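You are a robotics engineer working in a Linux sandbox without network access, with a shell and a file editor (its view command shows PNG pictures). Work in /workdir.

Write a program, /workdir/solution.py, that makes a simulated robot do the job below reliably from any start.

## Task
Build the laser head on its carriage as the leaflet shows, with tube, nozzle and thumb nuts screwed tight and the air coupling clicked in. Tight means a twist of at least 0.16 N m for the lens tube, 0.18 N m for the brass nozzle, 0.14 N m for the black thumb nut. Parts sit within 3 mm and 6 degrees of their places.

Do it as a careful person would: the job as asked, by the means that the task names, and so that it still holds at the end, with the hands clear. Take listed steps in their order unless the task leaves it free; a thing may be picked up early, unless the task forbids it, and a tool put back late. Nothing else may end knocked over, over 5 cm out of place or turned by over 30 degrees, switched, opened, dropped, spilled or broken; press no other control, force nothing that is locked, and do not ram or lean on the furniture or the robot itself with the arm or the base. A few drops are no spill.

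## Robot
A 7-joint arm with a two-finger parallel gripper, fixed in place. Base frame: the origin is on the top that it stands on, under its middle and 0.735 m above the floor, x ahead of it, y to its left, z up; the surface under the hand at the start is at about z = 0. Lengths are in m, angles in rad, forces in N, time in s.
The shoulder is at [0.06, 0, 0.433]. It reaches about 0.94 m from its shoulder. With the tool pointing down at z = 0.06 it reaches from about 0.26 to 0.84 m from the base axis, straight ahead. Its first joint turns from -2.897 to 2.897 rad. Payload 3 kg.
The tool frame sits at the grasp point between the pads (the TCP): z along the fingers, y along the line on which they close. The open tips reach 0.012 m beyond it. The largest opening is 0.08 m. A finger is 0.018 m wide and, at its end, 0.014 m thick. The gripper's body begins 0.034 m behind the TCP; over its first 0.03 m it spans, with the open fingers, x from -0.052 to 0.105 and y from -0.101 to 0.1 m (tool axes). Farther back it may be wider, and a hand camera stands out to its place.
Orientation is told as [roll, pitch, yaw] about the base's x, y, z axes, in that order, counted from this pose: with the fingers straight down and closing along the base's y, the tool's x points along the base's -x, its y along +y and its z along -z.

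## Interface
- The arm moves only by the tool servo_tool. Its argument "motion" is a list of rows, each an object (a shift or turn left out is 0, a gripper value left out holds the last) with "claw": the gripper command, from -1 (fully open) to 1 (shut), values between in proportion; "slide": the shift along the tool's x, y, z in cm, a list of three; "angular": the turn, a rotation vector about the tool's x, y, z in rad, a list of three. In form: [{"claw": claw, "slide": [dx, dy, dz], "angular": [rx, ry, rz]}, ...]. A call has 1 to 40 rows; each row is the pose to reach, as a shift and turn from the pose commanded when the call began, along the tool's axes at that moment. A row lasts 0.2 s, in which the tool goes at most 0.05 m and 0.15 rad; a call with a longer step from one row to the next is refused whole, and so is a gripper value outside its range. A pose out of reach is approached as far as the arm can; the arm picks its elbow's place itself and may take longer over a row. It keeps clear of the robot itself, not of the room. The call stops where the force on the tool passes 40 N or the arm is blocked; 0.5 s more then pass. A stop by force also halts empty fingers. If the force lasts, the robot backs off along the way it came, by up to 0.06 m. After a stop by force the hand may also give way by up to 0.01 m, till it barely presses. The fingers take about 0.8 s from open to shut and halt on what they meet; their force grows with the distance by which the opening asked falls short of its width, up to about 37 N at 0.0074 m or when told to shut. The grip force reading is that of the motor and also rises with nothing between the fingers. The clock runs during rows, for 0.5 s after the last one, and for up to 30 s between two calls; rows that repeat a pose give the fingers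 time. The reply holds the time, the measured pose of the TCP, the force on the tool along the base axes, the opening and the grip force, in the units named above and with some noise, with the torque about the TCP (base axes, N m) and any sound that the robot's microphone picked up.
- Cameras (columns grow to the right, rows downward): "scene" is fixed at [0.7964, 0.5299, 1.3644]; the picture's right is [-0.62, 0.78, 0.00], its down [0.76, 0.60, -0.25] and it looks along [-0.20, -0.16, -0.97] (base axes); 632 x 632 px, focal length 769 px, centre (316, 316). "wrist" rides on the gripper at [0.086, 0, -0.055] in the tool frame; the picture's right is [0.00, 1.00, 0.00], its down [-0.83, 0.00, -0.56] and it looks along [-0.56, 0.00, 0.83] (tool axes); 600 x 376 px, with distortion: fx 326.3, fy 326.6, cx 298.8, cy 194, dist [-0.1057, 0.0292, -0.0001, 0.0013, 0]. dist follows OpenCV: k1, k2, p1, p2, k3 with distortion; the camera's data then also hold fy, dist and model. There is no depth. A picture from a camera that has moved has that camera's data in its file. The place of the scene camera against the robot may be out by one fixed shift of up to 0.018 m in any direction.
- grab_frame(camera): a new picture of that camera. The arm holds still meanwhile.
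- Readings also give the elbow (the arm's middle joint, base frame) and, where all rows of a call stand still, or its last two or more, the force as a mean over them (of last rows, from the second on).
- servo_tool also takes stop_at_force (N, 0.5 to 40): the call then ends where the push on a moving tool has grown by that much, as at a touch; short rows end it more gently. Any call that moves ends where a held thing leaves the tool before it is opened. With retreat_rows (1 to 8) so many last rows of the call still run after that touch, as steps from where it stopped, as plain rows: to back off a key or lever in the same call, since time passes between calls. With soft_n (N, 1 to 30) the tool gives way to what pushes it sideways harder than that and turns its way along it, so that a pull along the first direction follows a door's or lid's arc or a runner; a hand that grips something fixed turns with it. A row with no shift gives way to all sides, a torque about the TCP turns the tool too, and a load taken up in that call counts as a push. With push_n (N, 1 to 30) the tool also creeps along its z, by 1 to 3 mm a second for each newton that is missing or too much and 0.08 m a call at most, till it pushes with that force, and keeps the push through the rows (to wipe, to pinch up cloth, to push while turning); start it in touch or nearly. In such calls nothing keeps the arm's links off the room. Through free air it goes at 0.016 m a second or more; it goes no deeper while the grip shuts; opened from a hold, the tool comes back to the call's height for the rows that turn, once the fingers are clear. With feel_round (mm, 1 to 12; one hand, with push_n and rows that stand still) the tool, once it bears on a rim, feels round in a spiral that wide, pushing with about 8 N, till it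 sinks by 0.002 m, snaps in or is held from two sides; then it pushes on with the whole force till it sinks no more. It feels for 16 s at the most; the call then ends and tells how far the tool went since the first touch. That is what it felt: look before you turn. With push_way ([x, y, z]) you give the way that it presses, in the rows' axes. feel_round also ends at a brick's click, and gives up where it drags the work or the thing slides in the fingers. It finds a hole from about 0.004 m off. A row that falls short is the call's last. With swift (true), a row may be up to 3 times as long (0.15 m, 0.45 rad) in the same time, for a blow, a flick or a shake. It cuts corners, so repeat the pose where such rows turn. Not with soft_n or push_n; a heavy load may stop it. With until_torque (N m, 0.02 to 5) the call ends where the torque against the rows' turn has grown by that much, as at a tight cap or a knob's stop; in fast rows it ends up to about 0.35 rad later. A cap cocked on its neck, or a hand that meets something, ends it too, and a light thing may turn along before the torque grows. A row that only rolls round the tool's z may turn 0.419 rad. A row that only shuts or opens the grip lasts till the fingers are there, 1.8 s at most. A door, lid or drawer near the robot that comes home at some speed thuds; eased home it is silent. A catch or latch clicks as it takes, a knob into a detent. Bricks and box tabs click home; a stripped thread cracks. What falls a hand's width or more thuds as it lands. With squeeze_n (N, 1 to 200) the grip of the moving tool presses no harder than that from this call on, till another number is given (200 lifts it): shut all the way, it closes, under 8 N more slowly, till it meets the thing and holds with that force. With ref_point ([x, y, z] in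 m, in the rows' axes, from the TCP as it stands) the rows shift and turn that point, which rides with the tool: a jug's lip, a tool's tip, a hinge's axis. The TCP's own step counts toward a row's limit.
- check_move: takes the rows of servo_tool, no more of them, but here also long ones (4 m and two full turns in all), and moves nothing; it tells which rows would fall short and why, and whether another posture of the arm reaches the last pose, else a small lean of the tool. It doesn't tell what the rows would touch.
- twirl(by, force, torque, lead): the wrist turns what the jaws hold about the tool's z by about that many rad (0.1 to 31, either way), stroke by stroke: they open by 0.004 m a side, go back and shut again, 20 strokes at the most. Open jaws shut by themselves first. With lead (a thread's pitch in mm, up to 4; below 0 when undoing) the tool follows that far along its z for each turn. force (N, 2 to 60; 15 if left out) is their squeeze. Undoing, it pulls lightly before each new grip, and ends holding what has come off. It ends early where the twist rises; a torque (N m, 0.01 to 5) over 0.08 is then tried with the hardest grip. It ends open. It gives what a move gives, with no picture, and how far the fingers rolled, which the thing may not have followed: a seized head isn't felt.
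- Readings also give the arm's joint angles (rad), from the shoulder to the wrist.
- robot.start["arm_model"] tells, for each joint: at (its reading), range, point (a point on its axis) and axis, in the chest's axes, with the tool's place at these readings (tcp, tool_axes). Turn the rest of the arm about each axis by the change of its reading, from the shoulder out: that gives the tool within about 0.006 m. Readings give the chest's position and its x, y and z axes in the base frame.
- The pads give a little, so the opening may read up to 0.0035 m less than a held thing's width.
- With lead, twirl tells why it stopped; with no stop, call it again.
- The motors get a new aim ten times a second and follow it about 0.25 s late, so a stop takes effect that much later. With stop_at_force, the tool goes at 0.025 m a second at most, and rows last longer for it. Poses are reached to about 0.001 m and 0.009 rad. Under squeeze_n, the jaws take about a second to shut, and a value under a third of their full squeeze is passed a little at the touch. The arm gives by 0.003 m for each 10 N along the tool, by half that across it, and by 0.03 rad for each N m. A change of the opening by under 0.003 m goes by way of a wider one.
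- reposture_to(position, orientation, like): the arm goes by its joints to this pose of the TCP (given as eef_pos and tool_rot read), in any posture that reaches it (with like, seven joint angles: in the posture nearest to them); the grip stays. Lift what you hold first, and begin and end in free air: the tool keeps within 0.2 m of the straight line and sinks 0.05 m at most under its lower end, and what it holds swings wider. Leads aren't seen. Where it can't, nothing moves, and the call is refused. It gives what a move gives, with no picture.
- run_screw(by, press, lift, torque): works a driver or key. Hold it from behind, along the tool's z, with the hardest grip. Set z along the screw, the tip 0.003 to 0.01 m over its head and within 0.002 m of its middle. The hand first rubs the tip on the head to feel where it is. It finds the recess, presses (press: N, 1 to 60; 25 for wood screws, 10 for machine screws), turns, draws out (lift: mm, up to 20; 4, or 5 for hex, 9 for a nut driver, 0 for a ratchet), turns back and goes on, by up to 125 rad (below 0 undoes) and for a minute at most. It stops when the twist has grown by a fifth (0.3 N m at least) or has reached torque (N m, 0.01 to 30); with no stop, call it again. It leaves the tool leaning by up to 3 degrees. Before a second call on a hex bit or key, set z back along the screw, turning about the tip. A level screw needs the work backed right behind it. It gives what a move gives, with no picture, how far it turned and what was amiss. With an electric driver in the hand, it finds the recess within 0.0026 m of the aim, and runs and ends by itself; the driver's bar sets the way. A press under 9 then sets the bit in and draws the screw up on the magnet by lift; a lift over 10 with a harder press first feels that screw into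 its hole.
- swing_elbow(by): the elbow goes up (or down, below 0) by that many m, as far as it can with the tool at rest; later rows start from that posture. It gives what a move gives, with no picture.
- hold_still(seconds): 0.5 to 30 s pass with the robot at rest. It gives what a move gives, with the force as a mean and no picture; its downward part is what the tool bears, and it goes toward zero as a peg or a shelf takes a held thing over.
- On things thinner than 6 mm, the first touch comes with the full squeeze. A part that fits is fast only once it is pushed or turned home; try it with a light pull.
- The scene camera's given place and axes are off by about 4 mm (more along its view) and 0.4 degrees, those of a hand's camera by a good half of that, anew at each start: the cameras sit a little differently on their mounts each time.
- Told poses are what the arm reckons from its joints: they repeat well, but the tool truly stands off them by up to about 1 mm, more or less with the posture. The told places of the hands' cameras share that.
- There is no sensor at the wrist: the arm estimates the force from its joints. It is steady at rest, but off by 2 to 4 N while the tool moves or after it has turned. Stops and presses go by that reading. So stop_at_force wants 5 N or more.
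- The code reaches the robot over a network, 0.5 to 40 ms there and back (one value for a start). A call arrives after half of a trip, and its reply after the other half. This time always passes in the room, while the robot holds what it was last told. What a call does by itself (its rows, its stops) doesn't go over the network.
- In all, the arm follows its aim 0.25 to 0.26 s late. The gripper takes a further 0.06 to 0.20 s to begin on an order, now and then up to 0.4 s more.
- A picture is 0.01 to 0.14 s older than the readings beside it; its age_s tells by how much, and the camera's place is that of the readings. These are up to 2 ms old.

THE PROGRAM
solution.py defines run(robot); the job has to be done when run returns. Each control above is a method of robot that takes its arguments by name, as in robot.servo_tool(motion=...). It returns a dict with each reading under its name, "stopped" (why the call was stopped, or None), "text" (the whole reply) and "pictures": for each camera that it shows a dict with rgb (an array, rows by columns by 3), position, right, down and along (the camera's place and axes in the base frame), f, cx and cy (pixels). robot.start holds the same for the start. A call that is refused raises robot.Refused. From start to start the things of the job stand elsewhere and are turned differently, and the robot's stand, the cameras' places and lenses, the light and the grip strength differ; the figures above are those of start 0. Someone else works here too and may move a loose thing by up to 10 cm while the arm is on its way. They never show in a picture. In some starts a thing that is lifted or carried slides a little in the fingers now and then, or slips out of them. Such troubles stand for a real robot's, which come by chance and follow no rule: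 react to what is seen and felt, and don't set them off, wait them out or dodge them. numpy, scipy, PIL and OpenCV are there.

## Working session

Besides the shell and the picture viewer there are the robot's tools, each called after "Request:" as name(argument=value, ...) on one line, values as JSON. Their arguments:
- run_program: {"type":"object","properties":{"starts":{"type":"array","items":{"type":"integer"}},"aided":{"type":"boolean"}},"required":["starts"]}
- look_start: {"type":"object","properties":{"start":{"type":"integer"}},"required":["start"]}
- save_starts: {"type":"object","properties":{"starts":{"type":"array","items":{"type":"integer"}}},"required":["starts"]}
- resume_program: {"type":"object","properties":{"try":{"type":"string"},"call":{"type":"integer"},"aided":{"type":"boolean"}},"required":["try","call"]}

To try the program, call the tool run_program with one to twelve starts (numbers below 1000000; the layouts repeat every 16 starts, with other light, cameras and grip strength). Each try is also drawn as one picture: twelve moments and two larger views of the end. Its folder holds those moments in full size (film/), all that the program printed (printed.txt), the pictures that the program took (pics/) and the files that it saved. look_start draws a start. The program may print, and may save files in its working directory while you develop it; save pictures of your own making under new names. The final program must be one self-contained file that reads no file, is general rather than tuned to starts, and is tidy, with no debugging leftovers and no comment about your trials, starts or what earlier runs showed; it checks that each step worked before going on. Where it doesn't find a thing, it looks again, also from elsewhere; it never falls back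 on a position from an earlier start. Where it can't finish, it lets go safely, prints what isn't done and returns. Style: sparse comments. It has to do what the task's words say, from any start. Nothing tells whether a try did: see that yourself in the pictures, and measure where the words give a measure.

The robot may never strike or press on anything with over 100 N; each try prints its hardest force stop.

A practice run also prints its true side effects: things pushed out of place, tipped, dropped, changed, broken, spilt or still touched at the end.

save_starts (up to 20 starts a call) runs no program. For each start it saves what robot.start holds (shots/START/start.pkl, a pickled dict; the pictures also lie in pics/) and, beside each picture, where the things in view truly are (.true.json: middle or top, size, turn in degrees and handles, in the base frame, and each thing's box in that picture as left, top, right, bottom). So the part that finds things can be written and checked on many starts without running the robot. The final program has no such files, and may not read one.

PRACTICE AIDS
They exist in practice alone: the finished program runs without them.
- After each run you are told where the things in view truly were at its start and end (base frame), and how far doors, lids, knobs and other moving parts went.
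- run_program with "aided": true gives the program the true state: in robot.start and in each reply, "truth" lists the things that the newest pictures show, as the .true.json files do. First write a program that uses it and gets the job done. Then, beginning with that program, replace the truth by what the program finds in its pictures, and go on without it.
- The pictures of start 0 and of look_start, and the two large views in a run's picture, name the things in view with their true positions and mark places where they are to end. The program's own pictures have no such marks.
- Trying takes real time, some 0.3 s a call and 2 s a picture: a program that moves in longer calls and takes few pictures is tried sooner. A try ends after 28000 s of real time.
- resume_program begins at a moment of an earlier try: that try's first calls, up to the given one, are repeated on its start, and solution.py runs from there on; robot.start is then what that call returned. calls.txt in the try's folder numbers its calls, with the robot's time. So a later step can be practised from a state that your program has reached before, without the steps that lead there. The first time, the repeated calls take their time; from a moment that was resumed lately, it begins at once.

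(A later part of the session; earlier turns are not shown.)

```bash
cd /workdir; cat src/10_base.py src/60_arm.py src/70_cell.py
```

```text
"""Builds the laser head on its carriage in the order that the leaflet shows."""
from collections import namedtuple
from contextlib import suppress
from functools import lru_cache
from itertools import chain, compress, cycle

import cv2
import numpy as np
from scipy import ndimage, optimize
from scipy.sparse import csgraph
from scipy.spatial.transform import Rotation

MM = 0.001
UP = np.array([0.0, 0.0, 1.0])


# ---------------------------------------------------------------- geometry

def unit(v):
    return v / np.maximum(np.linalg.norm(v, axis=-1, keepdims=True), 1e-12)


def wrap(angle):
    return (angle + np.pi) % (2 * np.pi) - np.pi


def turn(vector):
    return cv2.Rodrigues(np.asarray(vector, float))[0]


def turn_z(angle):
    c, s = np.cos(angle), np.sin(angle)
    return np.array([[c, -s, 0], [s, c, 0], [0, 0, 1.0]])


def turn_onto(a, b):
    """The least turn that takes one direction to the other."""
    return turn(unit(np.cross(a, b)) * np.arccos(np.clip(a @ b, -1, 1)))


def heading(angle):
    return np.array([np.cos(angle), np.sin(angle), 0.0])


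def bearing(v):
    return float(np.arctan2(v[1], v[0]))


def at_height(p, z):
    return np.array([p[0], p[1], z])


def apart(a, b):
    return float(np.hypot(a[0] - b[0], a[1] - b[1]))


def circle(centre, radius, count):
    """Points and tangents of a level circle."""
    a = (np.arange(count) + 0.5) * 2 * np.pi / count
    out = np.c_[np.cos(a), np.sin(a), 0 * a]
    return np.asarray(centre) + radius * out, np.c_[-out[:, 1], out[:, 0], 0 * a]


def along_edges(corners, step, closed=True):
    """Points and tangents along a polygon."""
    corners = np.asarray(corners, float)
    ends = np.roll(corners, -1, 0) if closed else corners[1:]
    points, tangents = [], []
    for a, b in zip(corners, ends):
        n = max(1, int(np.linalg.norm(b - a) / step))
        points.append(a + np.outer((np.arange(n) + 0.5) / n, b - a))
        tangents.append(np.tile(unit(b - a), (n, 1)))
    return np.vstack(points), np.vstack(tangents)


def octagon(x, y0, y1, cut, z):
    return np.array([[-x + cut, y0, z], [x - cut, y0, z], [x, y0 + cut, z], [x, y1 - cut, z],
                     [x - cut, y1, z], [-x + cut, y1, z], [-x, y1 - cut, z], [-x, y0 + cut, z]])


def behind_box(points, eye, low, high):
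    """Which points the box hides from the eye."""
    d = eye - points
    d = np.where(np.abs(d) < 1e-9, 1e-9, d)
    a, b = (np.asarray(low) - points) / d, (np.asarray(high) - points) / d
    enter, leave = np.minimum(a, b).max(-1), np.maximum(a, b).min(-1)
    return (enter < leave) & (leave > 1e-3) & (enter < 1)


# ---------------------------------------------------------------- the arm

class Trouble(Exception):
    """A step did not work."""


class Kinematics:
    def __init__(self, start):
        model = start["arm_model"]
        origin, frame = np.array(start["chest position"]), np.array(start["chest axes"]).T
        self.zero, self.limits = np.array(model["at"]), np.array(model["range"])
        self.points = origin + np.array(model["point"]) @ frame.T
        self.axes = unit(np.array(model["axis"]) @ frame.T)
        self.tcp = origin + frame @ np.array(model["tcp"])
        self.tool = Rotation.from_euler("xyz", start["tool_rot"]).as_matrix() @ TOOL_DOWN
        self.shoulder, self.middle = self.points[0], -self.limits[6].mean()

    def forward(self, q):
        """TCP, tool axes, joint points and joint axes for each row of joint angles."""
        frame, shift = np.tile(np.eye(3), (len(q), 1, 1)), np.zeros((len(q), 3))
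        points, axes = [], []
        for k in range(7):
            points.append(shift + frame @ self.points[k])
            axes.append(frame @ self.axes[k])
            frame = frame @ Rotation.from_rotvec(np.outer(q[:, k] - self.zero[k], self.axes[k])).as_matrix()
            shift = points[-1] - frame @ self.points[k]
        return shift + frame @ self.tcp, frame @ self.tool, np.stack(points, 1), np.stack(axes, 1)

    def azimuth(self, p):
        return bearing(p - self.shoulder)

    def twist(self, pose):
        """The tool's yaw against the arm's direction, as the last joint has to give it."""
        return self.middle + wrap(pose.yaw - self.azimuth(pose.p) - self.middle)

    def strain(self, pose):
        """Grows from 0 as the last joint nears its stops."""
        return 8 * max(0.0, abs(self.twist(pose) - self.middle) - 2.5)

    def solve(self, poses, slack=0.06, like=None):
        """Postures for the poses, elbow-up or like a given one: whether each is in reach, its angles and points."""
        goal, goal_axes = np.array([pose.p for pose in poses]), np.array([pose.axes for pose in poses])
        q = [[self.azimuth(pose.p), 0.6, 0, 2.0, 0, 0.6, -self.twist(pose)] for pose in poses] if like is None else like
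        low, high = self.limits[:, 0] + slack, self.limits[:, 1] - slack
        low[3] = 0.6
        for _ in range(40):
            q = np.clip(q, low, high)
            tcp, tool, points, axes = self.forward(q)
            miss = np.c_[goal - tcp, 0.3 * Rotation.from_matrix(goal_axes @ tool.transpose(0, 2, 1)).as_rotvec()]
            if np.abs(miss).max() < 2e-4:
                break
            slope = np.concatenate([np.cross(axes, tcp[:, None] - points), 0.3 * axes], 2)
            mobility = np.tile([1, 1, 0.15, 1, 1, 1, 1], (len(q), 1))
            for _ in range(2):
                free = slope * mobility[..., None]
                square = free.transpose(0, 2, 1) @ free + 1e-5 * np.eye(6)
                step = (free @ np.linalg.solve(square, miss[..., None]))[..., 0] * mobility
                mobility = mobility * ~((q <= low) & (step < 0) | (q >= high) & (step > 0))
            q = q + step / np.maximum(1, np.abs(step).max(1, keepdims=True) / 0.3)
        return np.abs(miss).max(1) < 8e-4, q, points

    @staticmethod
    def link_gap(points, solids):
        """The distance of the forearm and wrist from the solids and from the bench."""
        elbow, wrist, flange = points[:, 3], points[:, 4], points[:, 6]
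        least = np.full(len(points), 0.1)
        balls = [(wrist, 0.085), (flange, 0.06)] + [(wrist + t * (elbow - wrist), 0.075) for t in (0.25, 0.5, 0.75)]
        for middle, radius in balls:
            least = np.minimum(least, middle[:, 2] - radius)
            for solid in solids:
                least = np.minimum(least, solid.distance(middle) - radius)
        return least


class Arm:
    """Moves the tool and keeps track of the pose that it was last told."""

    def __init__(self, robot):
        self.robot, self.state = robot, robot.start
        self.kin = Kinematics(robot.start)
        self.fix = np.zeros(6)
        self.resync()

    @property
    def tcp(self):
        return np.array(self.state["eef_pos"], float)

    @property
    def axes(self):
        return Rotation.from_euler("xyz", self.state["tool_rot"]).as_matrix() @ TOOL_DOWN

    @property
    def opening(self):
        return float(self.state["opening"])

    @property
    def pose(self):
        """The told pose, without any roll."""
        level = self.aim_axes @ TOOL_DOWN
        yaw = bearing(level[:, 1]) - np.pi / 2
        tilt = float(np.arctan2(-level[2, 0], level[2, 2]))
        return Pose(self.aim, yaw, tilt if abs(tilt) > 0.03 else 0.0)

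    def effort(self, pose):
        return 0.3 * abs(self.kin.twist(pose) - self.kin.twist(self.pose)) + self.kin.strain(pose)

    def resync(self):
        self.aim, self.aim_axes = self.tcp, self.axes

    def call(self, name, **arguments):
        try:
            self.state = getattr(self.robot, name)(**arguments)
        except self.robot.Refused as refusal:
            raise Trouble(f"{name} was refused ({refusal})") from refusal
        return self.state

    def arrived(self, goal):
        if self.state["stopped"] or "out of reach" in self.state["text"] or np.linalg.norm(self.tcp - goal.p) > 0.008:
            self.resync()
            return False
        self.aim, self.aim_axes = goal.p.copy(), goal.axes
        return True

    def move(self, goal, pace=0.03, **options):
        """Goes straight to the goal, so far in each row; True if it got there."""
        poses = between(self.pose, goal, pace)
        for first in range(0, len(poses), 40):
            some = poses[first:first + 40]
            rows = [{"slide": ((pose.p - self.aim) @ self.aim_axes * 100).tolist(),
                     "angular": Rotation.from_matrix(self.aim_axes.T @ pose.axes).as_rotvec().tolist()}
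                    for pose in some]
            self.call("servo_tool", motion=rows, **options)
            if not self.arrived(some[-1]):
                return False
        return True

    def swing(self, goal, posture, halvings=2):
        """Goes to the goal by the joints, which all turn evenly, in halves if need be; True if it got there."""
        orientation = Rotation.from_matrix(goal.axes @ TOOL_DOWN).as_euler("xyz")
        try:
            self.call("reposture_to", position=goal.p.tolist(), orientation=orientation.tolist(), like=posture.tolist())
        except Trouble:
            halfway = (posture + self.state["joint angles"]) / 2
            tcp, axes, _, _ = self.kin.forward(halfway[None])
            legs = ((Frame(tcp[0], axes[0]), halfway), (goal, posture))
            return halvings > 0 and all(self.swing(*leg, halvings - 1) for leg in legs)
        return self.arrived(goal)

    def feel(self, goal, force=5.0, pace=0.002):
        """Goes slowly toward the goal; True if it touched something on the way."""
        return not self.move(goal, pace, stop_at_force=force)

    def press(self, force, rows, **options):
        self.call("servo_tool", motion=[{}] * rows, push_n=force, **options)
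        self.resync()
        return self.state["text"]

    def jaws(self, opening, **options):
        self.call("servo_tool", motion=[{"claw": float(np.clip(1 - opening / 0.04, -1, 1))}], **options)

    def look(self):
        picture = self.robot.grab_frame(camera="wrist")["pictures"]["wrist"]
        return View(picture, self.fix, (self.tcp, self.axes, self.opening))


# ---------------------------------------------------------------- what stands where, and the ways between

CAMERA_AT, CAMERA_WAY = np.array([0.086, 0, -0.055]), np.array([-0.56, 0, 0.83])
ROBOT_STAND = Box(np.zeros(3), np.eye(3), (-0.25, -0.129, 0.071), (0.148, 0.21, 0.099))
ROBOT_TRUNK = [Cylinder(np.array([0.06, 0, 0.1]), 0.094, 0.045), Cylinder(np.array([0.06, 0, 0.145]), 0.104, 0.36),
               Cylinder(np.array([0.02, 0.04, 0]), 0.116, 0.07)]
ROBOT_CORE = Box(np.zeros(3), np.eye(3), (-0.12, -0.08, 0.1), (0.13, 0.08, 0.5))
PLATFORMS = [((-0.058, 0, 0), (0.058, 0.052, 0.06)), ((-0.064, -0.056, 0), (0.064, 0.058, 0.034)),
             ((0.173, 0.074, 0), (0.269, 0.118, 0.016)), ((-0.085, -0.0795, 0), (0.085, 0.0795, 0.008))]
WALL = ((-2, 0.365, -1), (2, 1, 1.5))
OVER_PARTS = 0.05
NO_LOAD = np.zeros((0, 3))
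JOINT_REACH = np.array([0.7, 0.5, 0.3, 0.3, 0.15, 0.2, 0.1])
Stop = namedtuple("Stop", "pose posture")


def cheapest_path(cost, true_cost, patience):
    """The nodes from the first to the last, or None; an edge's cost is a guess until a path has needed it."""
    tried = np.zeros(cost.shape, bool)
    while True:
        if tried.sum() >= patience:
            cost[~tried] = np.inf
        totals, before = csgraph.dijkstra(cost, indices=0, return_predecessors=True)
        if np.isinf(totals[-1]):
            return None
        path = [len(cost) - 1]
        while path[0]:
            path.insert(0, before[path[0]])
        untried = [edge for edge in zip(path, path[1:]) if not tried[edge]]
        if not untried:
            return path
        for edge in untried:
            cost[edge], tried[edge] = true_cost(*edge), True


class Ground:
    """The fixed things: the carriage, the drilled block beside it and the leaflet behind it."""

    def __init__(self, pose, bench):
        self.origin, self.yaw, self.frame = at_height(pose, 0), pose[3], turn_z(pose[3])
        self.platforms = [Box(self.origin, self.frame, low, high) for low, high in PLATFORMS]
        self.posts = [Cylinder(self.spot(BOSS, 0), 0.011, 0.068)]
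        self.posts += [Cylinder(self.spot(stud, 0), 0.005, STUD_TOP) for stud in STUDS]
        self.fitted = []
        self.find_leaflet(bench)

    def find_leaflet(self, bench):
        foot, frame, score = bench.find_leaflet(self.origin, self.frame)
        leaning, half = frame @ turn((-LEAFLET_LEAN, 0, 0)), LEAFLET_WIDTH / 2 + 0.008
        self.leaflet_known = score > 0.75
        self.sheet = Box(foot, leaning, (-half, 0, -0.01), (half, 0.1, LEAFLET_LENGTH))
        doubt = Box(foot, leaning, (-half - 0.15, 0, -0.01), (half + 0.15, 0.1, LEAFLET_LENGTH))
        self.tall = [self.sheet if self.leaflet_known else doubt, Box(self.origin, self.frame, *WALL)]

    def spot(self, xy, z):
        return self.origin + self.frame @ (xy[0], xy[1], z)

    def solids(self):
        fitted = [part.solid() for part in self.fitted]
        return [ROBOT_STAND] + ROBOT_TRUNK + self.tall + self.platforms + self.posts + fitted

    def hidden(self, points, eye):
        return np.any([box.hides(points, eye) for box in self.platforms + [ROBOT_STAND, ROBOT_CORE, self.sheet]], 0)

    def level(self, point):
        """The height of the surface under the point."""
        tops = [2 * box.half[2] for box in self.platforms if box.distance(at_height(point, 0.004)) < 0]
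        return max(tops, default=0.0)

    def land(self, eye, way, height):
        """Where a line of sight first comes to that height over a surface."""
        for top in [2 * box.half[2] for box in self.platforms] + [0.0]:
            point = eye + way * (top + height - eye[2]) / min(way[2], -1e-6)
            if self.level(point) >= top:
                break
        return point

    def may_hold(self, point, fallen):
        """Whether a loose part can be there."""
        x, y, _ = (point - self.origin) @ self.frame
        if abs(x) > 0.63 or not -0.45 < y < WALL[0][1] or np.hypot(*point[:2]) > 0.98 or self.sheet.distance(point) < 0:
            return False
        if not fallen:
            return self.level(point) < 0.01
        return all(solid.distance(point) > 0.003 for solid in self.posts + [part.solid() for part in self.fitted])


class Cell:
    """The robot at its bench: it finds things and gets about."""

    def __init__(self, robot):
        self.robot, self.arm, self.bench = robot, Arm(robot), Bench()
        self.ground, self.sightings, self.fallen = None, [], False
        self.load, self.barred = NO_LOAD, []

    @property
    def parts(self):
        """The loose parts, the surest first; of two readings of one thing, the better backed."""
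        parts = []
        for part in sorted(self.sightings, key=lambda part: -part.votes):
            if part.votes > 0.12 and not any(collide(part, other) or collide(other, part) for other in parts):
                parts.append(part)
        return parts
< truncated lines 358-363 >
...at it shows."""
        found = find_parts(view, self.ground, self.fallen, self.parts)
        green, fresh, kept = greenness(view), list(found), []
        for part in found:
            part.votes = part.trust - 0.55
        for old in self.sightings:
            same = [part for part in fresh if (part.kind, part.rest) == (old.kind, old.rest)
                    and np.linalg.norm(part.middle - old.middle) < 0.004 + 3 * max(part.grain, old.grain)]
            if same:
                same[0].follow(old)
                if same[0].trust > old.trust - 0.2:
                    continue
                fresh.remove(same[0])
            elif view.pixel_size(old.middle) < 1.3 * MM and old.shown(view, self.ground.hidden) > 0.9:
                bare = sample(green, view.project(old.outline(view.eye, 0.85))[None]).mean() > 0.9
                old.votes -= 2.0 if bare else 0.3
            kept.append(old)
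        self.sightings = [part for part in kept + fresh if part.votes > 0]
        return found

    def solids(self, without=None):
        return self.ground.solids() + [part.solid() for part in self.parts if not (without and collide(part, without))]

    def room(self, poses, opening, without=None, load=None):
        """For each pose the least distance of the hand and its load from the things around."""
        solids = self.solids(without)
        low = np.vstack([finger_points(opening), self.load if load is None else load])
        body = carried(poses, HAND_BODY)
        return np.minimum(np.minimum(gap(body, solids), body[..., 2].min(1)), gap(carried(poses, low), solids))

    def reachable(self, *stages, slack=0.06):
        """For each pose of the first stage whether the arm can take it and go on to those of the others."""
        kin, good, postures = self.arm.kin, True, None
        for poses in stages:
            in_reach, postures, points = kin.solve(poses, slack, postures)
            good = good & in_reach & (np.abs(postures[:, 2]) < 0.7) & (kin.link_gap(points, self.ground.tall) > 0.004)
        return good

    def stops(self, poses, like=None):
        """Those of the poses that the arm can take with its elbow up, each with its posture."""
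        kin = self.arm.kin
        if not poses:
            return []
        good, postures, points = kin.solve(poses, 0.01, None if like is None else [like] * len(poses))
        good &= np.abs(postures[:, 2]) < max(0.7, 0 if like is None else abs(like[2]) + 0.1)
        return list(compress(map(Stop, poses, postures), good & (kin.link_gap(points, self.ground.tall) > 0)))

    def lifts(self, stop):
        """Stops over the loose parts that lie straight above this one, or straight behind its leaning tool."""
        pose = stop.pose
        lowest = carried([pose], np.vstack([FINGER, self.load]))[..., 2].min()
        rises = np.unique(np.maximum(np.array([OVER_PARTS, 0.065, 0.085, 0.11, 0.15, 0.22, 0.32]) - lowest, 0))
        ways = [UP, pose.axes[:, 2] / pose.axes[2, 2]][:2 if pose.tilt else 1]
        lifts = self.stops([pose.shifted(rise * way) for rise in rises if rise for way in ways], stop.posture)
        return lifts if rises[0] else [stop] + lifts

    def detours(self, start, goal, count):
        """Random stops round the start, the goal and the open bench before the carriage."""
        kin, random, poses = self.arm.kin, np.random.default_rng(count), []
        hub = kin.shoulder + 0.5 * heading(kin.azimuth(self.ground.spot((0, -0.12), 0)))
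        for near in cycle((start, goal)):
            p = near.p + random.random() ** 2 * (hub - near.p) + random.normal(0, 0.05, 3)
            yaw = kin.azimuth(p) + kin.twist(near) + random.normal(0, 0.6)
            tilt = near.tilt * random.uniform(0, 1.1) + random.normal(0, 0.1)
            poses.append(Pose(at_height(p, 0.08 + 0.34 * random.random() ** 1.5), yaw, tilt))
            if len(poses) == count:
                return self.stops(list(compress(poses, self.room(poses, 0.08) > 0.008)))

    def swing_room(self, a, b, opening):
        """The least room on the way from one posture to another, all joints turning evenly."""
        kin = self.arm.kin
        tcp, axes, points, _ = kin.forward(np.linspace(a, b, 2 + int(np.abs(b - a) @ JOINT_REACH / 0.02)))
        frames = list(map(Frame, tcp, axes))
        low = carried(frames, np.vstack([FINGER, self.load]))[..., 2].min() < OVER_PARTS - 0.005
        sinks = tcp[:, 2].min() < tcp[[0, -1], 2].min() - 0.04
        strays = np.linalg.norm(tcp - np.linspace(tcp[0], tcp[-1], len(tcp)), axis=1).max() > 0.18
        if low or sinks or strays or kin.link_gap(points, self.ground.tall).min() < 0:
            return -1.0
        return -1.0 if self.room(frames[::6], opening).min() < 0 else self.room(frames, opening).min()

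    def route(self, goal, opening):
        """The stops of a short, roomy way: straight to the first, by the joints to the last, straight to the goal."""
        arm = self.arm
        first = Stop(arm.pose, np.array(arm.state["joint angles"]))
        last = Stop(goal, arm.kin.solve([goal], 0.02)[1][0])

        def allowed(some):
            return [stop for stop in some if stop is first or not any(map(stop.pose.like, self.barred))]

        def crowding(room):
            return 60 * np.maximum(0.014 - room, 0)

        def true_cost(i, j):
            if i == 0 or j == len(stops) - 1:
                end, other, width = (first, stops[j], arm.opening) if i == 0 else (last, stops[i], opening)
                rooms = self.room([end.pose] + between(end.pose, other.pose, 0.015), width)
                room, least = rooms.min(), min(rooms[0], 0.002) - 0.001
                return lengths[i, j] + crowding(room) - crowding(rooms[0]) if room > least else np.inf
            room = self.swing_room(stops[i].posture, stops[j].posture, opening)
            return lengths[i, j] + crowding(room) if room > min(0.005, *free[[i, j]]) - 0.001 else np.inf

        outs, ins = allowed(self.lifts(first)), allowed(self.lifts(last))
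        for count, patience in ((0, 40), (200, 300), (800, 600)) if outs and ins else ():
            stops = [first] + outs + (allowed(self.detours(first.pose, goal, count)) if count else []) + ins + [last]
            postures, free = np.array([s.posture for s in stops]), self.room([s.pose for s in stops], opening)
            lengths = np.abs(postures[:, None] - postures) @ JOINT_REACH + 0.05
            guess = np.full(lengths.shape, np.inf)
            guess[1:-1, 1:-1] = (1.3 * lengths + count / 100 * lengths ** 2
                                 + crowding(np.minimum(free[:, None], free)))[1:-1, 1:-1]
            guess[0, 1:1 + len(outs)] = lengths[0, 1:1 + len(outs)]
            guess[-1 - len(ins):-1, -1] = lengths[-1 - len(ins):-1, -1]
            if path := cheapest_path(guess, true_cost, patience):
                return [stops[k] for k in path[1:-1]]
        raise Trouble("there is no clear way")

    def travel(self, goal, opening=None):
        """Goes to the goal through free air and sets the fingers on the way; a stop that fails is not used again."""
        arm = self.arm

        def straight(pose):
            return np.linalg.norm(pose.p - arm.aim) < 0.0005 or arm.move(pose)

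        for _ in range(4):
            stops = self.route(goal, opening or arm.opening)
            missed = None if straight(stops[0].pose) else stops[0]
            if not missed and opening and abs(opening - arm.opening) > 0.002:
                arm.jaws(opening)
            missed = missed or next((stop for stop in stops[1:] if not arm.swing(*stop)), None)
            if not missed and straight(goal):
                return
            if not missed or arm.state["stopped"]:
                break
            self.barred.append(missed.pose)
        raise Trouble(f"a move ended early ({arm.state['stopped'] or 'out of reach'})")

    def in_sight(self, eyes, points, without=None):
        lines = points[..., None, :] + np.linspace(0.06, 1, 40)[:, None] * (eyes - points)[:, None]
        return gap(lines, self.solids(without)) > 0

    def outlook(self, point, distance, without=None, avoid=()):
        """A near pose from which the hand's camera sees the point, from another side than the avoided eyes."""
        arm, options = self.arm, []
        for tilt in (0.3, 0.0, -0.3, 0.55, -0.6):
            for yaw in arm.kin.azimuth(point) + np.radians(np.arange(-105, 200, 15)):
                axes = Pose(point, yaw, tilt).axes
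                for far, aside in ((1.0, 0.0), (1.3, 0.0), (1.3, 0.3), (1.3, -0.3)):
                    eye = point - far * distance * axes @ turn((0, -aside, 0)) @ CAMERA_WAY
                    pose = Pose(eye - axes @ CAMERA_AT, yaw, tilt)
                    cost = arm.effort(pose) + 2 * abs(tilt - 0.2) + 3 * (far - 1) + 2 * abs(aside)
                    cost += sum(20 * max(0, unit(eye - point) @ unit(other - point) - 0.8) for other in avoid)
                    if pose.p[2] > OVER_PARTS + 0.015:
                        options.append((cost, pose, eye))
        options.sort(key=lambda option: option[0])
        for first in range(0, len(options), 50):
            _, poses, eyes = zip(*options[first:first + 50])
            good = self.reachable(poses, slack=0.12) & (self.room(poses, 0.08) > 0.015)
            good &= self.in_sight(np.array(eyes), point + 0.004 * UP, without)
            if good.any():
                return poses[good.argmax()]
        return None

    def look_from(self, pose):
        """The view from that pose, or None if the hand cannot be brought there."""
        try:
            self.travel(pose, 0.08)
        except Trouble:
            return None
        return self.arm.look()

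    def look_at(self, point, distance, without=None, avoid=()):
        pose = self.outlook(point, distance, without, avoid)
        return pose and self.look_from(pose)

    def sweep(self, near, distance, views):
        """Views of the bench that the given ones do not show well, the nearest places first."""
        ground, views = self.ground, list(views)
        x, y = np.meshgrid(np.arange(-0.51, 0.52, 0.03), np.arange(-0.42, 0.31, 0.03))
        cells = ground.origin + np.stack([x, y, 0 * x + 0.01], -1) @ ground.frame.T
        reach = np.linalg.norm((cells - self.arm.kin.shoulder)[..., :2], axis=-1)
        unseen = (reach < 0.88) & (gap(cells[..., None, :], ground.tall + ground.platforms[:3]) > 0.008)
        unseen &= ROBOT_STAND.distance(cells + 0.075 * UP) > 0
        weight = np.exp(-np.linalg.norm(cells - near, axis=-1) / 0.15)
        while True:
            for view in views:
                sharp = view.pixel_size(cells) < distance / 230
                unseen &= ~(sharp & view.shows(view.project(cells), 25) & ~ground.hidden(cells, view.eye))
            if not unseen.any():
                return
            worth = ndimage.gaussian_filter(unseen * weight, 8 * distance) * unseen
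            target = np.unravel_index(worth.argmax(), worth.shape)
            unseen &= np.linalg.norm(cells - cells[target], axis=-1) > 0.045
            view = self.look_at(cells[target], distance)
            views = [view] if view else []
            yield from views

    def find_carriage(self):
        """Finds the carriage roughly; the arm gives way and looks itself if the fixed camera does not show it."""
        arm, scene = self.arm, View(self.robot.start["pictures"]["scene"])
        pose, share = guess_carriage(scene)
        self.bench.add(scene)
        goals = [Pose(at_height(arm.kin.shoulder + 0.33 * heading(a), 0.42), a, 0.1) for a in np.arange(-1.2, 1.5, 0.6)]
        goals.sort(key=lambda goal: -self.bench.at(circle(goal.p, 0.15, 24)[0]).mean())
        for goal in goals[:3]:
            if share > 0.6:
                break
            arm.move(arm.pose.at(at_height(arm.tcp, goal.p[2])))
            arm.swing(goal, arm.kin.solve([goal])[1][0])
            scene = View(self.robot.grab_frame(camera="scene")["pictures"]["scene"])
            self.bench.add(scene)
            pose, share = max((guess_carriage(scene), guess_carriage(arm.look()), (pose, share)), key=lambda g: g[1])
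        if share < 0.5:
            raise Trouble("the carriage was not found")
        self.ground = Ground(pose, self.bench)
        return scene

    def leave_wall(self):
        """Brings a hand that is near the wall or the leaflet forward, over the leaflet's top."""
        arm = self.arm
        if gap(carried([arm.pose], HAND_BODY), self.ground.tall)[0] < 0.06:
            height = max(arm.tcp[2], LEAFLET_LENGTH + 0.04)
            for place in (arm.tcp, self.ground.origin):
                arm.move(arm.pose.at(at_height(place, height)))

    def calibrate(self, scene):
        """Measures the carriage from all round, and with it the error of the hand's camera."""
        arm, views, corners = self.arm, [], []
        pose = rough = np.r_[self.ground.origin, self.ground.yaw]
        twists = [-90, 0, 90, 180][::1 if arm.kin.twist(arm.pose) < np.pi / 4 else -1]
        for count, twist in enumerate(twists + [135, 45, -45]):
            if len(views) == 4:
                break
            yaw = arm.kin.azimuth(pose[:3]) + np.radians(twist)
            eye = (0.21 if count else 0.25) * CAMERA_WAY + (0, 0.055 * (-1) ** count, 0)
            goal = Pose(at_height(pose, 0.035) - Pose(pose[:3], yaw).axes @ (eye + CAMERA_AT), yaw)
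            view = self.room([goal], 0.08)[0] > 0.02 and self.look_from(goal)
            if not view:
                continue
            seen, share = lock_on_carriage(view, pose, 2 if views else 3)
            if share > 0.55:
                views.append(view)
                corners.append(view.project(carriage_corners(seen)))
                pose, arm.fix = reconcile(views, corners, pose, arm.fix)
        x, shares = fit_carriage(views, pose, (0.01, 0.01, 0.0001, 0.03), (3, 2, 2, 2), arm.fix, CAMERA_SPREAD)
        if len(views) < 3 or min(shares) < 0.5:
            raise Trouble("the carriage was not seen clearly")
        pose, arm.fix = x[:4], x[4:]
        seen, _ = fit_carriage([scene], rough, (0.01, 0.01, 0.008, 0.02), (4, 3, 2, 2))
        scene.correct(np.r_[scene.told_axes @ (pose[:3] - seen[:3]), 0, 0, 0])
        self.bench = Bench()
        for view in views + [scene]:
            self.bench.add(view)
        self.ground = Ground(pose, self.bench)
        return views

    def survey(self, kinds):
        """Measures the fixed things and maps the parts."""
        scene = self.find_carriage()
        self.leave_wall()
        views = self.calibrate(scene)
        for view in views:
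            self.note(view)
        for view in self.sweep(self.ground.origin, 0.3, views):
            self.bench.add(view)
            self.ground.find_leaflet(self.bench)
            self.note(view)
            sure = [part.kind for part in self.parts if part.votes > 0.3]
            if self.ground.leaflet_known and all(sure.count(kind) >= kinds.count(kind) for kind in kinds):
                break
```

```bash
cd /workdir; cat src/80_hand.py
```

```text
# ---------------------------------------------------------------- picking up and putting down

# For each kind: the TCP's height over the foot of an upright part, and the stretch of it that the pads can hold.
GRIPS = {"spacer": (13.7, 0, 10), "wheel": (13.7, 3, 8.5), "nut": (14.5, 4, 13), "pointer": (32, 0, 34),
         "coupling": (27, 10.5, 24), "slide": (33, 0, 36), "tube": (30, 4, 28), "lens": (19, 0, 15),
         "ring": (13.7, 0, 8.5), "nozzle": (14.5, 0, 15)}
SQUEEZE, STAND_OFF, LEAST_ROOM, WIDEST = 30, 0.055, 0.002, 0.08
# The tool's tilts at picking up and at putting down that tip a part over by about a quarter turn.
TIPPINGS = [(0.9, -0.62), (0.85, -0.54), (0.78, -0.46)]
# `then` is the tilt at which to put the part down if it cannot go to its place as it is.
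Grip = namedtuple("Grip", "pose width opening then")


class Dropped(Trouble):
    """The part is no longer in the fingers."""


def headroom(tilt):
    """How high the TCP has to be for the hand to clear a level surface."""
    return max(hang(FINGER, tilt) + 0.0015, hang(HAND_BODY, tilt) + 0.004)


def hang(points, tilt):
    """How far under the TCP these points of the tool's frame reach."""
    return -(points @ Pose(np.zeros(3), 0, tilt).axes[2]).min()


def squeezed(part, way):
    """The part's width between fingers that close about this way, and the direction in which they then bear on it."""
    shares = way @ part.axes
    if part.kind == "slide" or abs(shares[2]) > 0.7:
        k = np.abs(shares).argmax()
        return (0.012, 0.030, part.shape.height)[k], np.sign(shares[k]) * part.axes[:, k]
    return 2 * part.shape.radius, unit(way - shares[2] * part.axes[:, 2])


def hull_points(part):
    if part.kind == "slide":
        points = box_points((-0.006, -0.015, 0), (0.006, 0.015, part.shape.height), 0.008)
    else:
        points = np.vstack([circle((0, 0, z * MM), r * MM, 12)[0]
                            for z0, z1, r0, r1, _ in part.shape.bands for z, r in ((z0, r0), (z1, r1))])
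    return part.foot + points @ part.axes.T


def resting(part):
    """The part as it comes to rest on the bench when it is let go."""
    axis = part.axes[:, 2]
    rest = "upright" if axis[2] > 0.7 else "inverted" if axis[2] < -0.7 else "lying"
    lying = unit(heading(bearing(axis)) - np.tan(part.shape.dip) * UP)
    axes = turn_onto(axis, {"upright": UP, "inverted": -UP, "lying": lying}[rest]) @ part.axes
    part = part.moved(part.middle, axes, rest)
    return part.moved(part.middle - hull_points(part)[:, 2].min() * UP, axes)


def facing(part):
    """The bearing of a lying part or of the slide's arrow; None if the part can be gripped from any side."""
    if part.rest == "lying":
        return bearing(part.axes[:, 2])
    return bearing(part.axes[:, 0]) if part.kind == "slide" else None


def grip_yaws(part, step):
    if facing(part) is None:
        return np.radians(np.arange(0, 360, step))
    return facing(part) + np.radians(np.arange(0, 360, 180 if part.rest == "lying" else 90))


def pad_hold(part, tcp, axes):
    """How long a stretch of the part lies between the pads."""
    line = part.foot + np.outer(np.arange(*GRIPS[part.kind][1:], 0.5) * MM, part.axes[:, 2])
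    x, _, z = ((line - tcp) @ axes).T
    return 0.5 * MM * np.sum((np.abs(x) < 0.0085) & (z < TIP - 0.0005) & (z > -0.006))


def pad_place(part, yaw, tilt, then):
    """Where the pads hold much of the part and the hand clears the bench, now and at the later tilt; or None."""
    hull, axes = hull_points(part), Pose(part.middle, yaw, tilt).axes
    lowest, needed, best = at_height(part.middle, hull[:, 2].min() + headroom(tilt)), headroom(then), (0, None)
    for along, rise in np.mgrid[-0.02:0.0201:0.001, 0:0.0161:0.002].reshape(2, -1).T:
        tcp = lowest + along * heading(yaw) + rise * UP
        held, fall = pad_hold(part, tcp, axes), max(0, needed - hang((hull - tcp) @ axes, then))
        if held > 0.0045 and fall < 0.005:
            best = max(best, (min(held, 0.014) - fall - 0.02 * abs(along) + 0.002, (along, tcp[2])), key=lambda b: b[0])
    return best[1]


def grip_choices(part):
    """Sets of gripping poses, each with its `then`: first those that bring the part nearer to upright."""
    def poses(tilt, then, about=0.0):
        yaws = about + grip_yaws(part, 12)[:1 if part.rest == "lying" and tilt != then else None]
        if part.rest == "upright":
            return [Pose(part.foot + max(GRIPS[part.kind][0] * MM, headroom(tilt)) * UP, yaw, tilt) for yaw in yaws]
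        places = [pad_place(part, yaw, tilt, then) for yaw in yaws[:4]]
        return [Pose(at_height(part.middle, place[1]) + place[0] * heading(yaw), yaw, tilt)
                for yaw, place in zip(yaws, cycle(places)) if place]

    if part.rest != "upright":
        for tilts in TIPPINGS:
            for tilt, then in (tilts, tilts[::-1]) if part.rest == "inverted" else (tilts,):
                if found := poses(tilt, then):
                    yield found, then
            if part.rest == "lying" and found:
                break
    by_its_ends = part.rest == "lying" and part.shape.dip < 0.3
    for tilts in ((0.0,), (0.2, -0.2, 0.35, -0.35, 0.5, -0.5, 0.62, -0.62, 0.72, 0.82)):
        for about in (0.0, np.pi / 2)[:1 + by_its_ends]:
            if found := [pose for tilt in tilts for pose in poses(tilt, tilt, about)]:
                yield found, None


class Hand(Cell):
    """Handles the parts. `held` is the one in the fingers, in the tool's frame."""

    def __init__(self, robot):
        super().__init__(robot)
        self.held, self.held_opening, self.failed = None, 0.0, []

    def locate(self, kind):
        """The part of this kind that is surest on the map; the bench is searched if there is none."""
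        def known():
            parts = [part for part in self.parts if part.kind == kind]
            return max(parts, key=lambda part: min(part.votes, 0.6) - 0.2 * apart(part.middle, near), default=None)

        near = self.arm.tcp * (1, 1, 0)
        for distance in (0.22, 0.3, 0.16):
            views = self.sweep(near, distance, [])
            while not known() and (view := next(views, None)):
                self.note(view)
            if known():
                return known()
            self.fallen = True
        raise Trouble(f"no {kind} was found")

    def best_grip(self, part, poses, then):
        """Of the poses, the one that is in reach, clear of other things, and shows the part on the way in."""
        arm, best = self.arm, (-np.inf, None)
        poses = [pose for pose in poses if self.failures(pose, 0.25) < 2]
        poses = poses and list(compress(poses, self.room(poses, 0, part, NO_LOAD) > LEAST_ROOM))
        if not poses:
            return None
        ready = [pose.back(STAND_OFF) for pose in poses]
        good = self.reachable(ready, poses) & (self.room(ready, 0.05, part, NO_LOAD) > LEAST_ROOM)
        seen = self.in_sight(carried(ready, CAMERA_AT[None])[:, 0], part.middle, part)
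        for pose, in_view in zip(compress(poses, good), seen[good]):
            width, _ = squeezed(part, pose.axes[:, 1])
            span = width + 2 * abs((part.middle - pose.p) @ pose.axes[:, 1])
            way_in = [pose.back(d) for d in (0, 0.012, 0.025, 0.04)]
            cost = arm.effort(pose) + self.later_strain(part, pose) + self.failures(pose, 0.6)
            cost += 8 * width + 2 * abs(pose.tilt)
            for opening in (min(span + 0.012, WIDEST), span + 0.006):
                room = min(self.room(way_in, opening, part, NO_LOAD).min(),
                           self.room([pose], (width + span) / 2, part, NO_LOAD)[0])
                merit = 200 * min(room, 0.008) + 60 * (opening - span) + 2 * in_view - cost
                if room > LEAST_ROOM and merit > best[0]:
                    best = (merit, Grip(pose, width, opening, pose.tilt if then is None else then))
        return best[1]

    def failures(self, pose, angle):
        """How often a grip within that angle of this one has failed."""
        return sum(apart(pose.p, other.p) < 0.01 and abs(wrap(pose.yaw - other.yaw)) < angle
                   and abs(pose.tilt - other.tilt) < 0.4 * angle for other in self.failed)

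    def later_strain(self, part, pose):
        """What this grip asks of the wrist at the part's place, where the slide goes in only one way round."""
        if part.kind != "slide" or part.rest != "upright":
            return 0.0
        yaw = pose.yaw + self.ground.yaw - bearing(part.axes[:, 0])
        return 2 * self.arm.kin.strain(Pose(self.ground.spot(SLOT, 0), yaw))

    def corner_grips(self, part, aside):
        """Poses for a part in a tight corner, by a random search.

        They may hold it near the pads' edge, or stand to one side so that the closing fingers draw it out.
        """
        random, yaws, floor = np.random.default_rng(0), grip_yaws(part, 1), hull_points(part)[:, 2].min()
        aside *= WIDEST / 2 - part.shape.radius - 0.003
        opening = 2 * (part.shape.radius + aside) + 0.006

        def pose(about, lean, along, rise, side):
            yaw, tilt = yaws[int(about * len(yaws)) % len(yaws)], -0.62 + 1.47 * np.clip(lean, 0, 1)
            offset = turn_z(yaw) @ (0.03 * (along - 0.5), np.copysign(aside, side - 0.5), 0)
            z = floor + headroom(tilt) + max(rise - 0.4, 0) * part.shape.height
            return Pose(at_height(part.middle, z) + offset, yaw, tilt if abs(tilt) > 0.08 else 0.0)

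        def merits(tries):
            poses = [pose(*one) for one in tries]
            ready = [pose.back(STAND_OFF) for pose in poses]
            room = np.minimum(*(self.room(some, opening, part, NO_LOAD) for some in (poses, ready)))
            held = np.array([pad_hold(part, pose.p, pose.axes) for pose in poses])
            merit = np.minimum(room, 0.0045) + 0.3 * np.minimum(held, 0.008) + 3 * np.minimum(held - 0.0035, 0)
            return merit - 0.003 * np.abs(tries[:, 1:3] - (0.42, 0.5)).sum(1) - 0.03 * ~self.reachable(ready)

        tries = random.random((800, 5))
        scores = merits(tries)
        for count, spread in ((40, 0.1), (40, 0.06), (30, 0.04), (20, 0.03), (15, 0.02), (10, 0.01), (10, 0.01)):
            steps = spread * random.normal(size=(count, 300 // count, 5)) * (0.3, 1, 2, 3, 0)
            steps[:, 0] = 0
            near = tries[np.argsort(-scores)[:count], None] + steps
            scores = merits(near.reshape(-1, 5)).reshape(count, -1)
            tries, scores = near[np.arange(count), scores.argmax(1)], scores.max(1)
        return [one for one in (pose(*one) for one in tries) if pad_hold(part, one.p, one.axes) > 0.003]

    def choose_grip(self, part):
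        corners = ((self.corner_grips(part, aside), None) for aside in (0, 1))
        grips = (self.best_grip(part, *choice) for choice in chain(grip_choices(part), corners))
        return next(filter(None, grips), None)

    def adjusted(self, grip, old, new):
        """The grip as it follows the part to where that was seen anew, or None if it no longer does there."""
        by = 0.0 if facing(old) is None else wrap(facing(new) - facing(old))
        pose = Pose(new.middle + turn_z(by) @ (grip.pose.p - old.middle), grip.pose.yaw + by, grip.pose.tilt)
        return self.best_grip(new, [pose], grip.then) if abs(by) < 0.3 else None

    def approach(self, part):
        """Brings the open hand before the part; returns the grip that is planned, or None if there is none."""
        for _ in range(15):
            grip = self.choose_grip(part)
            if not grip:
                break
            try:
                self.travel(grip.pose.back(STAND_OFF), grip.opening)
                return grip
            except Trouble:
                self.failed += 2 * [grip.pose]
        return None

    def pick(self, kind):
        """Closes the fingers on a part of this kind; returns the grip, and whether a last look from near showed it."""
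        arm, eyes = self.arm, []
        for _ in range(10):
            part = self.locate(kind)
            planned = self.approach(part)
            if not planned:
                part.votes -= 0.3
                view = len(eyes) < 2 and self.look_at(part.middle, 0.16, part, eyes)
                if not view:
                    break
                eyes.append(view.eye)
                self.note(view)
                continue
            view = arm.look()
            found = self.note(view)
            there = [other for other in found if other.trust > 0.65 and apart(other.middle, part.middle) < 0.012]
            seen = [other for other in there if (other.kind, other.rest) == (kind, part.rest)]
            covered = not there and self.in_sight(view.eye, part.outline(view.eye), part).mean() < 0.85
            if seen:
                part, grip = seen[0], self.adjusted(planned, part, seen[0])
            elif covered and part.trust > 0.8:
                grip = planned
            else:
                self.failed.append(planned.pose)
                part.votes, grip = part.votes - 0.3, None
            if not grip:
                continue
            if abs(grip.opening - planned.opening) > 0.001:
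                arm.jaws(grip.opening)
            if arm.move(grip.pose.back(0.04), 0.01) and self.close_on(part, grip.pose, grip.width):
                return grip, bool(seen)
            self.failed.append(grip.pose)
            part.votes -= 0.0 if seen else 0.6
            arm.jaws(grip.opening)
            arm.move(grip.pose.back(STAND_OFF))
        raise Trouble(f"the {kind} could not be picked up")

    def close_on(self, part, pose, width):
        """Goes in to the pose and grips; True if the fingers are then on something of that width."""
        arm = self.arm
        if arm.feel(pose, 8, 0.005):
            return False
        arm.jaws(0, squeeze_n=SQUEEZE)
        if not -0.006 < arm.opening - width < 0.0015:
            return False
        self.take(part)
        return True

    def take(self, part):
        """Notes how the part sits in the fingers, which have squared it to the pads."""
        arm, closing = self.arm, self.arm.axes[:, 1]
        axes = turn_onto(squeezed(part, closing)[1], closing) @ part.axes
        self.hold(part.moved((part.middle - arm.tcp) @ arm.axes * (1, 0, 1), arm.axes.T @ axes))
        self.held_opening = arm.opening
        self.forget(part)

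    def hold(self, part):
        self.held, self.load = part, hull_points(part) if part else NO_LOAD

    def held_at(self, pose):
        return self.held.moved(pose.p + pose.axes @ self.held.middle, pose.axes @ self.held.axes)

    def held_now(self):
        return self.held_at(Frame(self.arm.tcp, self.arm.axes))

    def check_fingers(self):
        arm = self.arm
        if arm.opening < self.held_opening - 0.005 or arm.state["grasp_force"] < 3:
            kind, self.fallen = self.held.kind, True
            self.hold(None)
            raise Dropped(f"the {kind} left the fingers")

    def carry(self, goal):
        try:
            self.travel(goal)
        finally:
            self.check_fingers()

    @property
    def upright_tilt(self):
        """The tool's tilt at which the held part stands upright."""
        axis = self.held.axes[:, 2]
        tilt = float(np.arctan2(axis[0], -axis[2]))
        return tilt if abs(tilt) > 0.03 else 0.0

    def holding_at(self, foot, yaw):
        """The tool's pose that has the held part upright with its foot at that place."""
        pose = Pose(foot, yaw, self.upright_tilt)
        return pose.shifted(-pose.axes @ self.held.foot)

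    def measure_hold(self):
        """How far the part lies along the pads from where it is thought to be, and how well it shows."""
        view, part, axes = self.arm.look(), self.held_now(), self.arm.axes
        before = part.middle
        part.fit([view], [(*0.002 * axes[:, 0], 0, 0, 0), (*0.0005 * axes[:, 1], 0, 0, 0)], (6, 4, 3, 2, 2))
        return (part.middle - before) @ axes, part.share

    def free_place(self, tilt):
        """A near pose for putting the held part on bare bench, where it can then be gripped in the best way."""
        arm, height = self.arm, max(hang(self.load, tilt), headroom(tilt))
        x, y = np.meshgrid(np.arange(-0.45, 0.46, 0.03), np.arange(-0.39, 0.1, 0.03))
        spots = self.ground.origin + np.c_[x.ravel(), y.ravel(), 0 * x.ravel()] @ self.ground.frame.T
        reach = np.linalg.norm((spots - arm.kin.shoulder)[:, :2], axis=1)
        bare = self.bench.at(spots[:, None] + circle((0, 0, 0), 0.05, 8)[0]).min(1) > 0.6
        clear = gap(spots[:, None] + 0.01 * UP, self.solids())
        good = bare & (reach > 0.34) & (reach < 0.72) & (clear > 0.04)
        cost = np.linalg.norm(spots - arm.tcp, axis=1) - 4 * np.minimum(clear, 0.08)
        opening = self.held_opening + 0.016
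        for spot in spots[good][np.argsort(cost[good])][:25]:
            poses = [Pose(spot + height * UP, arm.pose.yaw + by, tilt) for by in np.radians(np.arange(0, 360, 20))]
            poses.sort(key=arm.effort)
            above = [pose.shifted(OVER_PARTS * UP) for pose in poses]
            behind = [pose.back(STAND_OFF) for pose in poses]
            fits = self.reachable(poses, above, behind, slack=0.12)
            fits &= self.room(poses, opening) > min(0.02, height + 0.0035 - headroom(tilt))
            fits &= self.room(behind, opening) > 0.015
            for pose in list(compress(poses, fits))[::2]:
                part = resting(self.held_at(pose))
                if self.best_grip(part, *next(grip_choices(part))):
                    return pose
        raise Trouble("there is no free place on the bench")

    def put_down(self, tilt):
        """Sets the held part on the bench with the tool at that tilt, and draws back."""
        arm, goal = self.arm, self.free_place(tilt)
        self.carry(goal.shifted(0.015 * UP))
        arm.feel(goal.at(at_height(goal.p, max(goal.p[2] - 0.002, headroom(tilt)))))
        part = resting(self.held_now())
        part.votes, part.grain, self.fallen = 0.5, 0.002, True
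        self.let_go(0.014)
        arm.move(arm.pose.back(STAND_OFF))
        self.sightings.append(part)

    def put_aside(self):
        self.put_down(np.clip(self.upright_tilt, -0.62, 0.9))

    def let_go(self, play):
        self.arm.jaws(self.held_opening + play)
        self.hold(None)

    def fetch(self, kind):
        """Ends holding a part of this kind upright, from straight above."""
        for _ in range(8):
            grip, seen = self.pick(kind)
            if seen and self.held.axes[2, 2] < -np.cos(0.03) and abs(self.held.foot[0]) < 0.002:
                return
            self.put_down(grip.then)
        raise Trouble(f"the {kind} could not be gripped from above")
```

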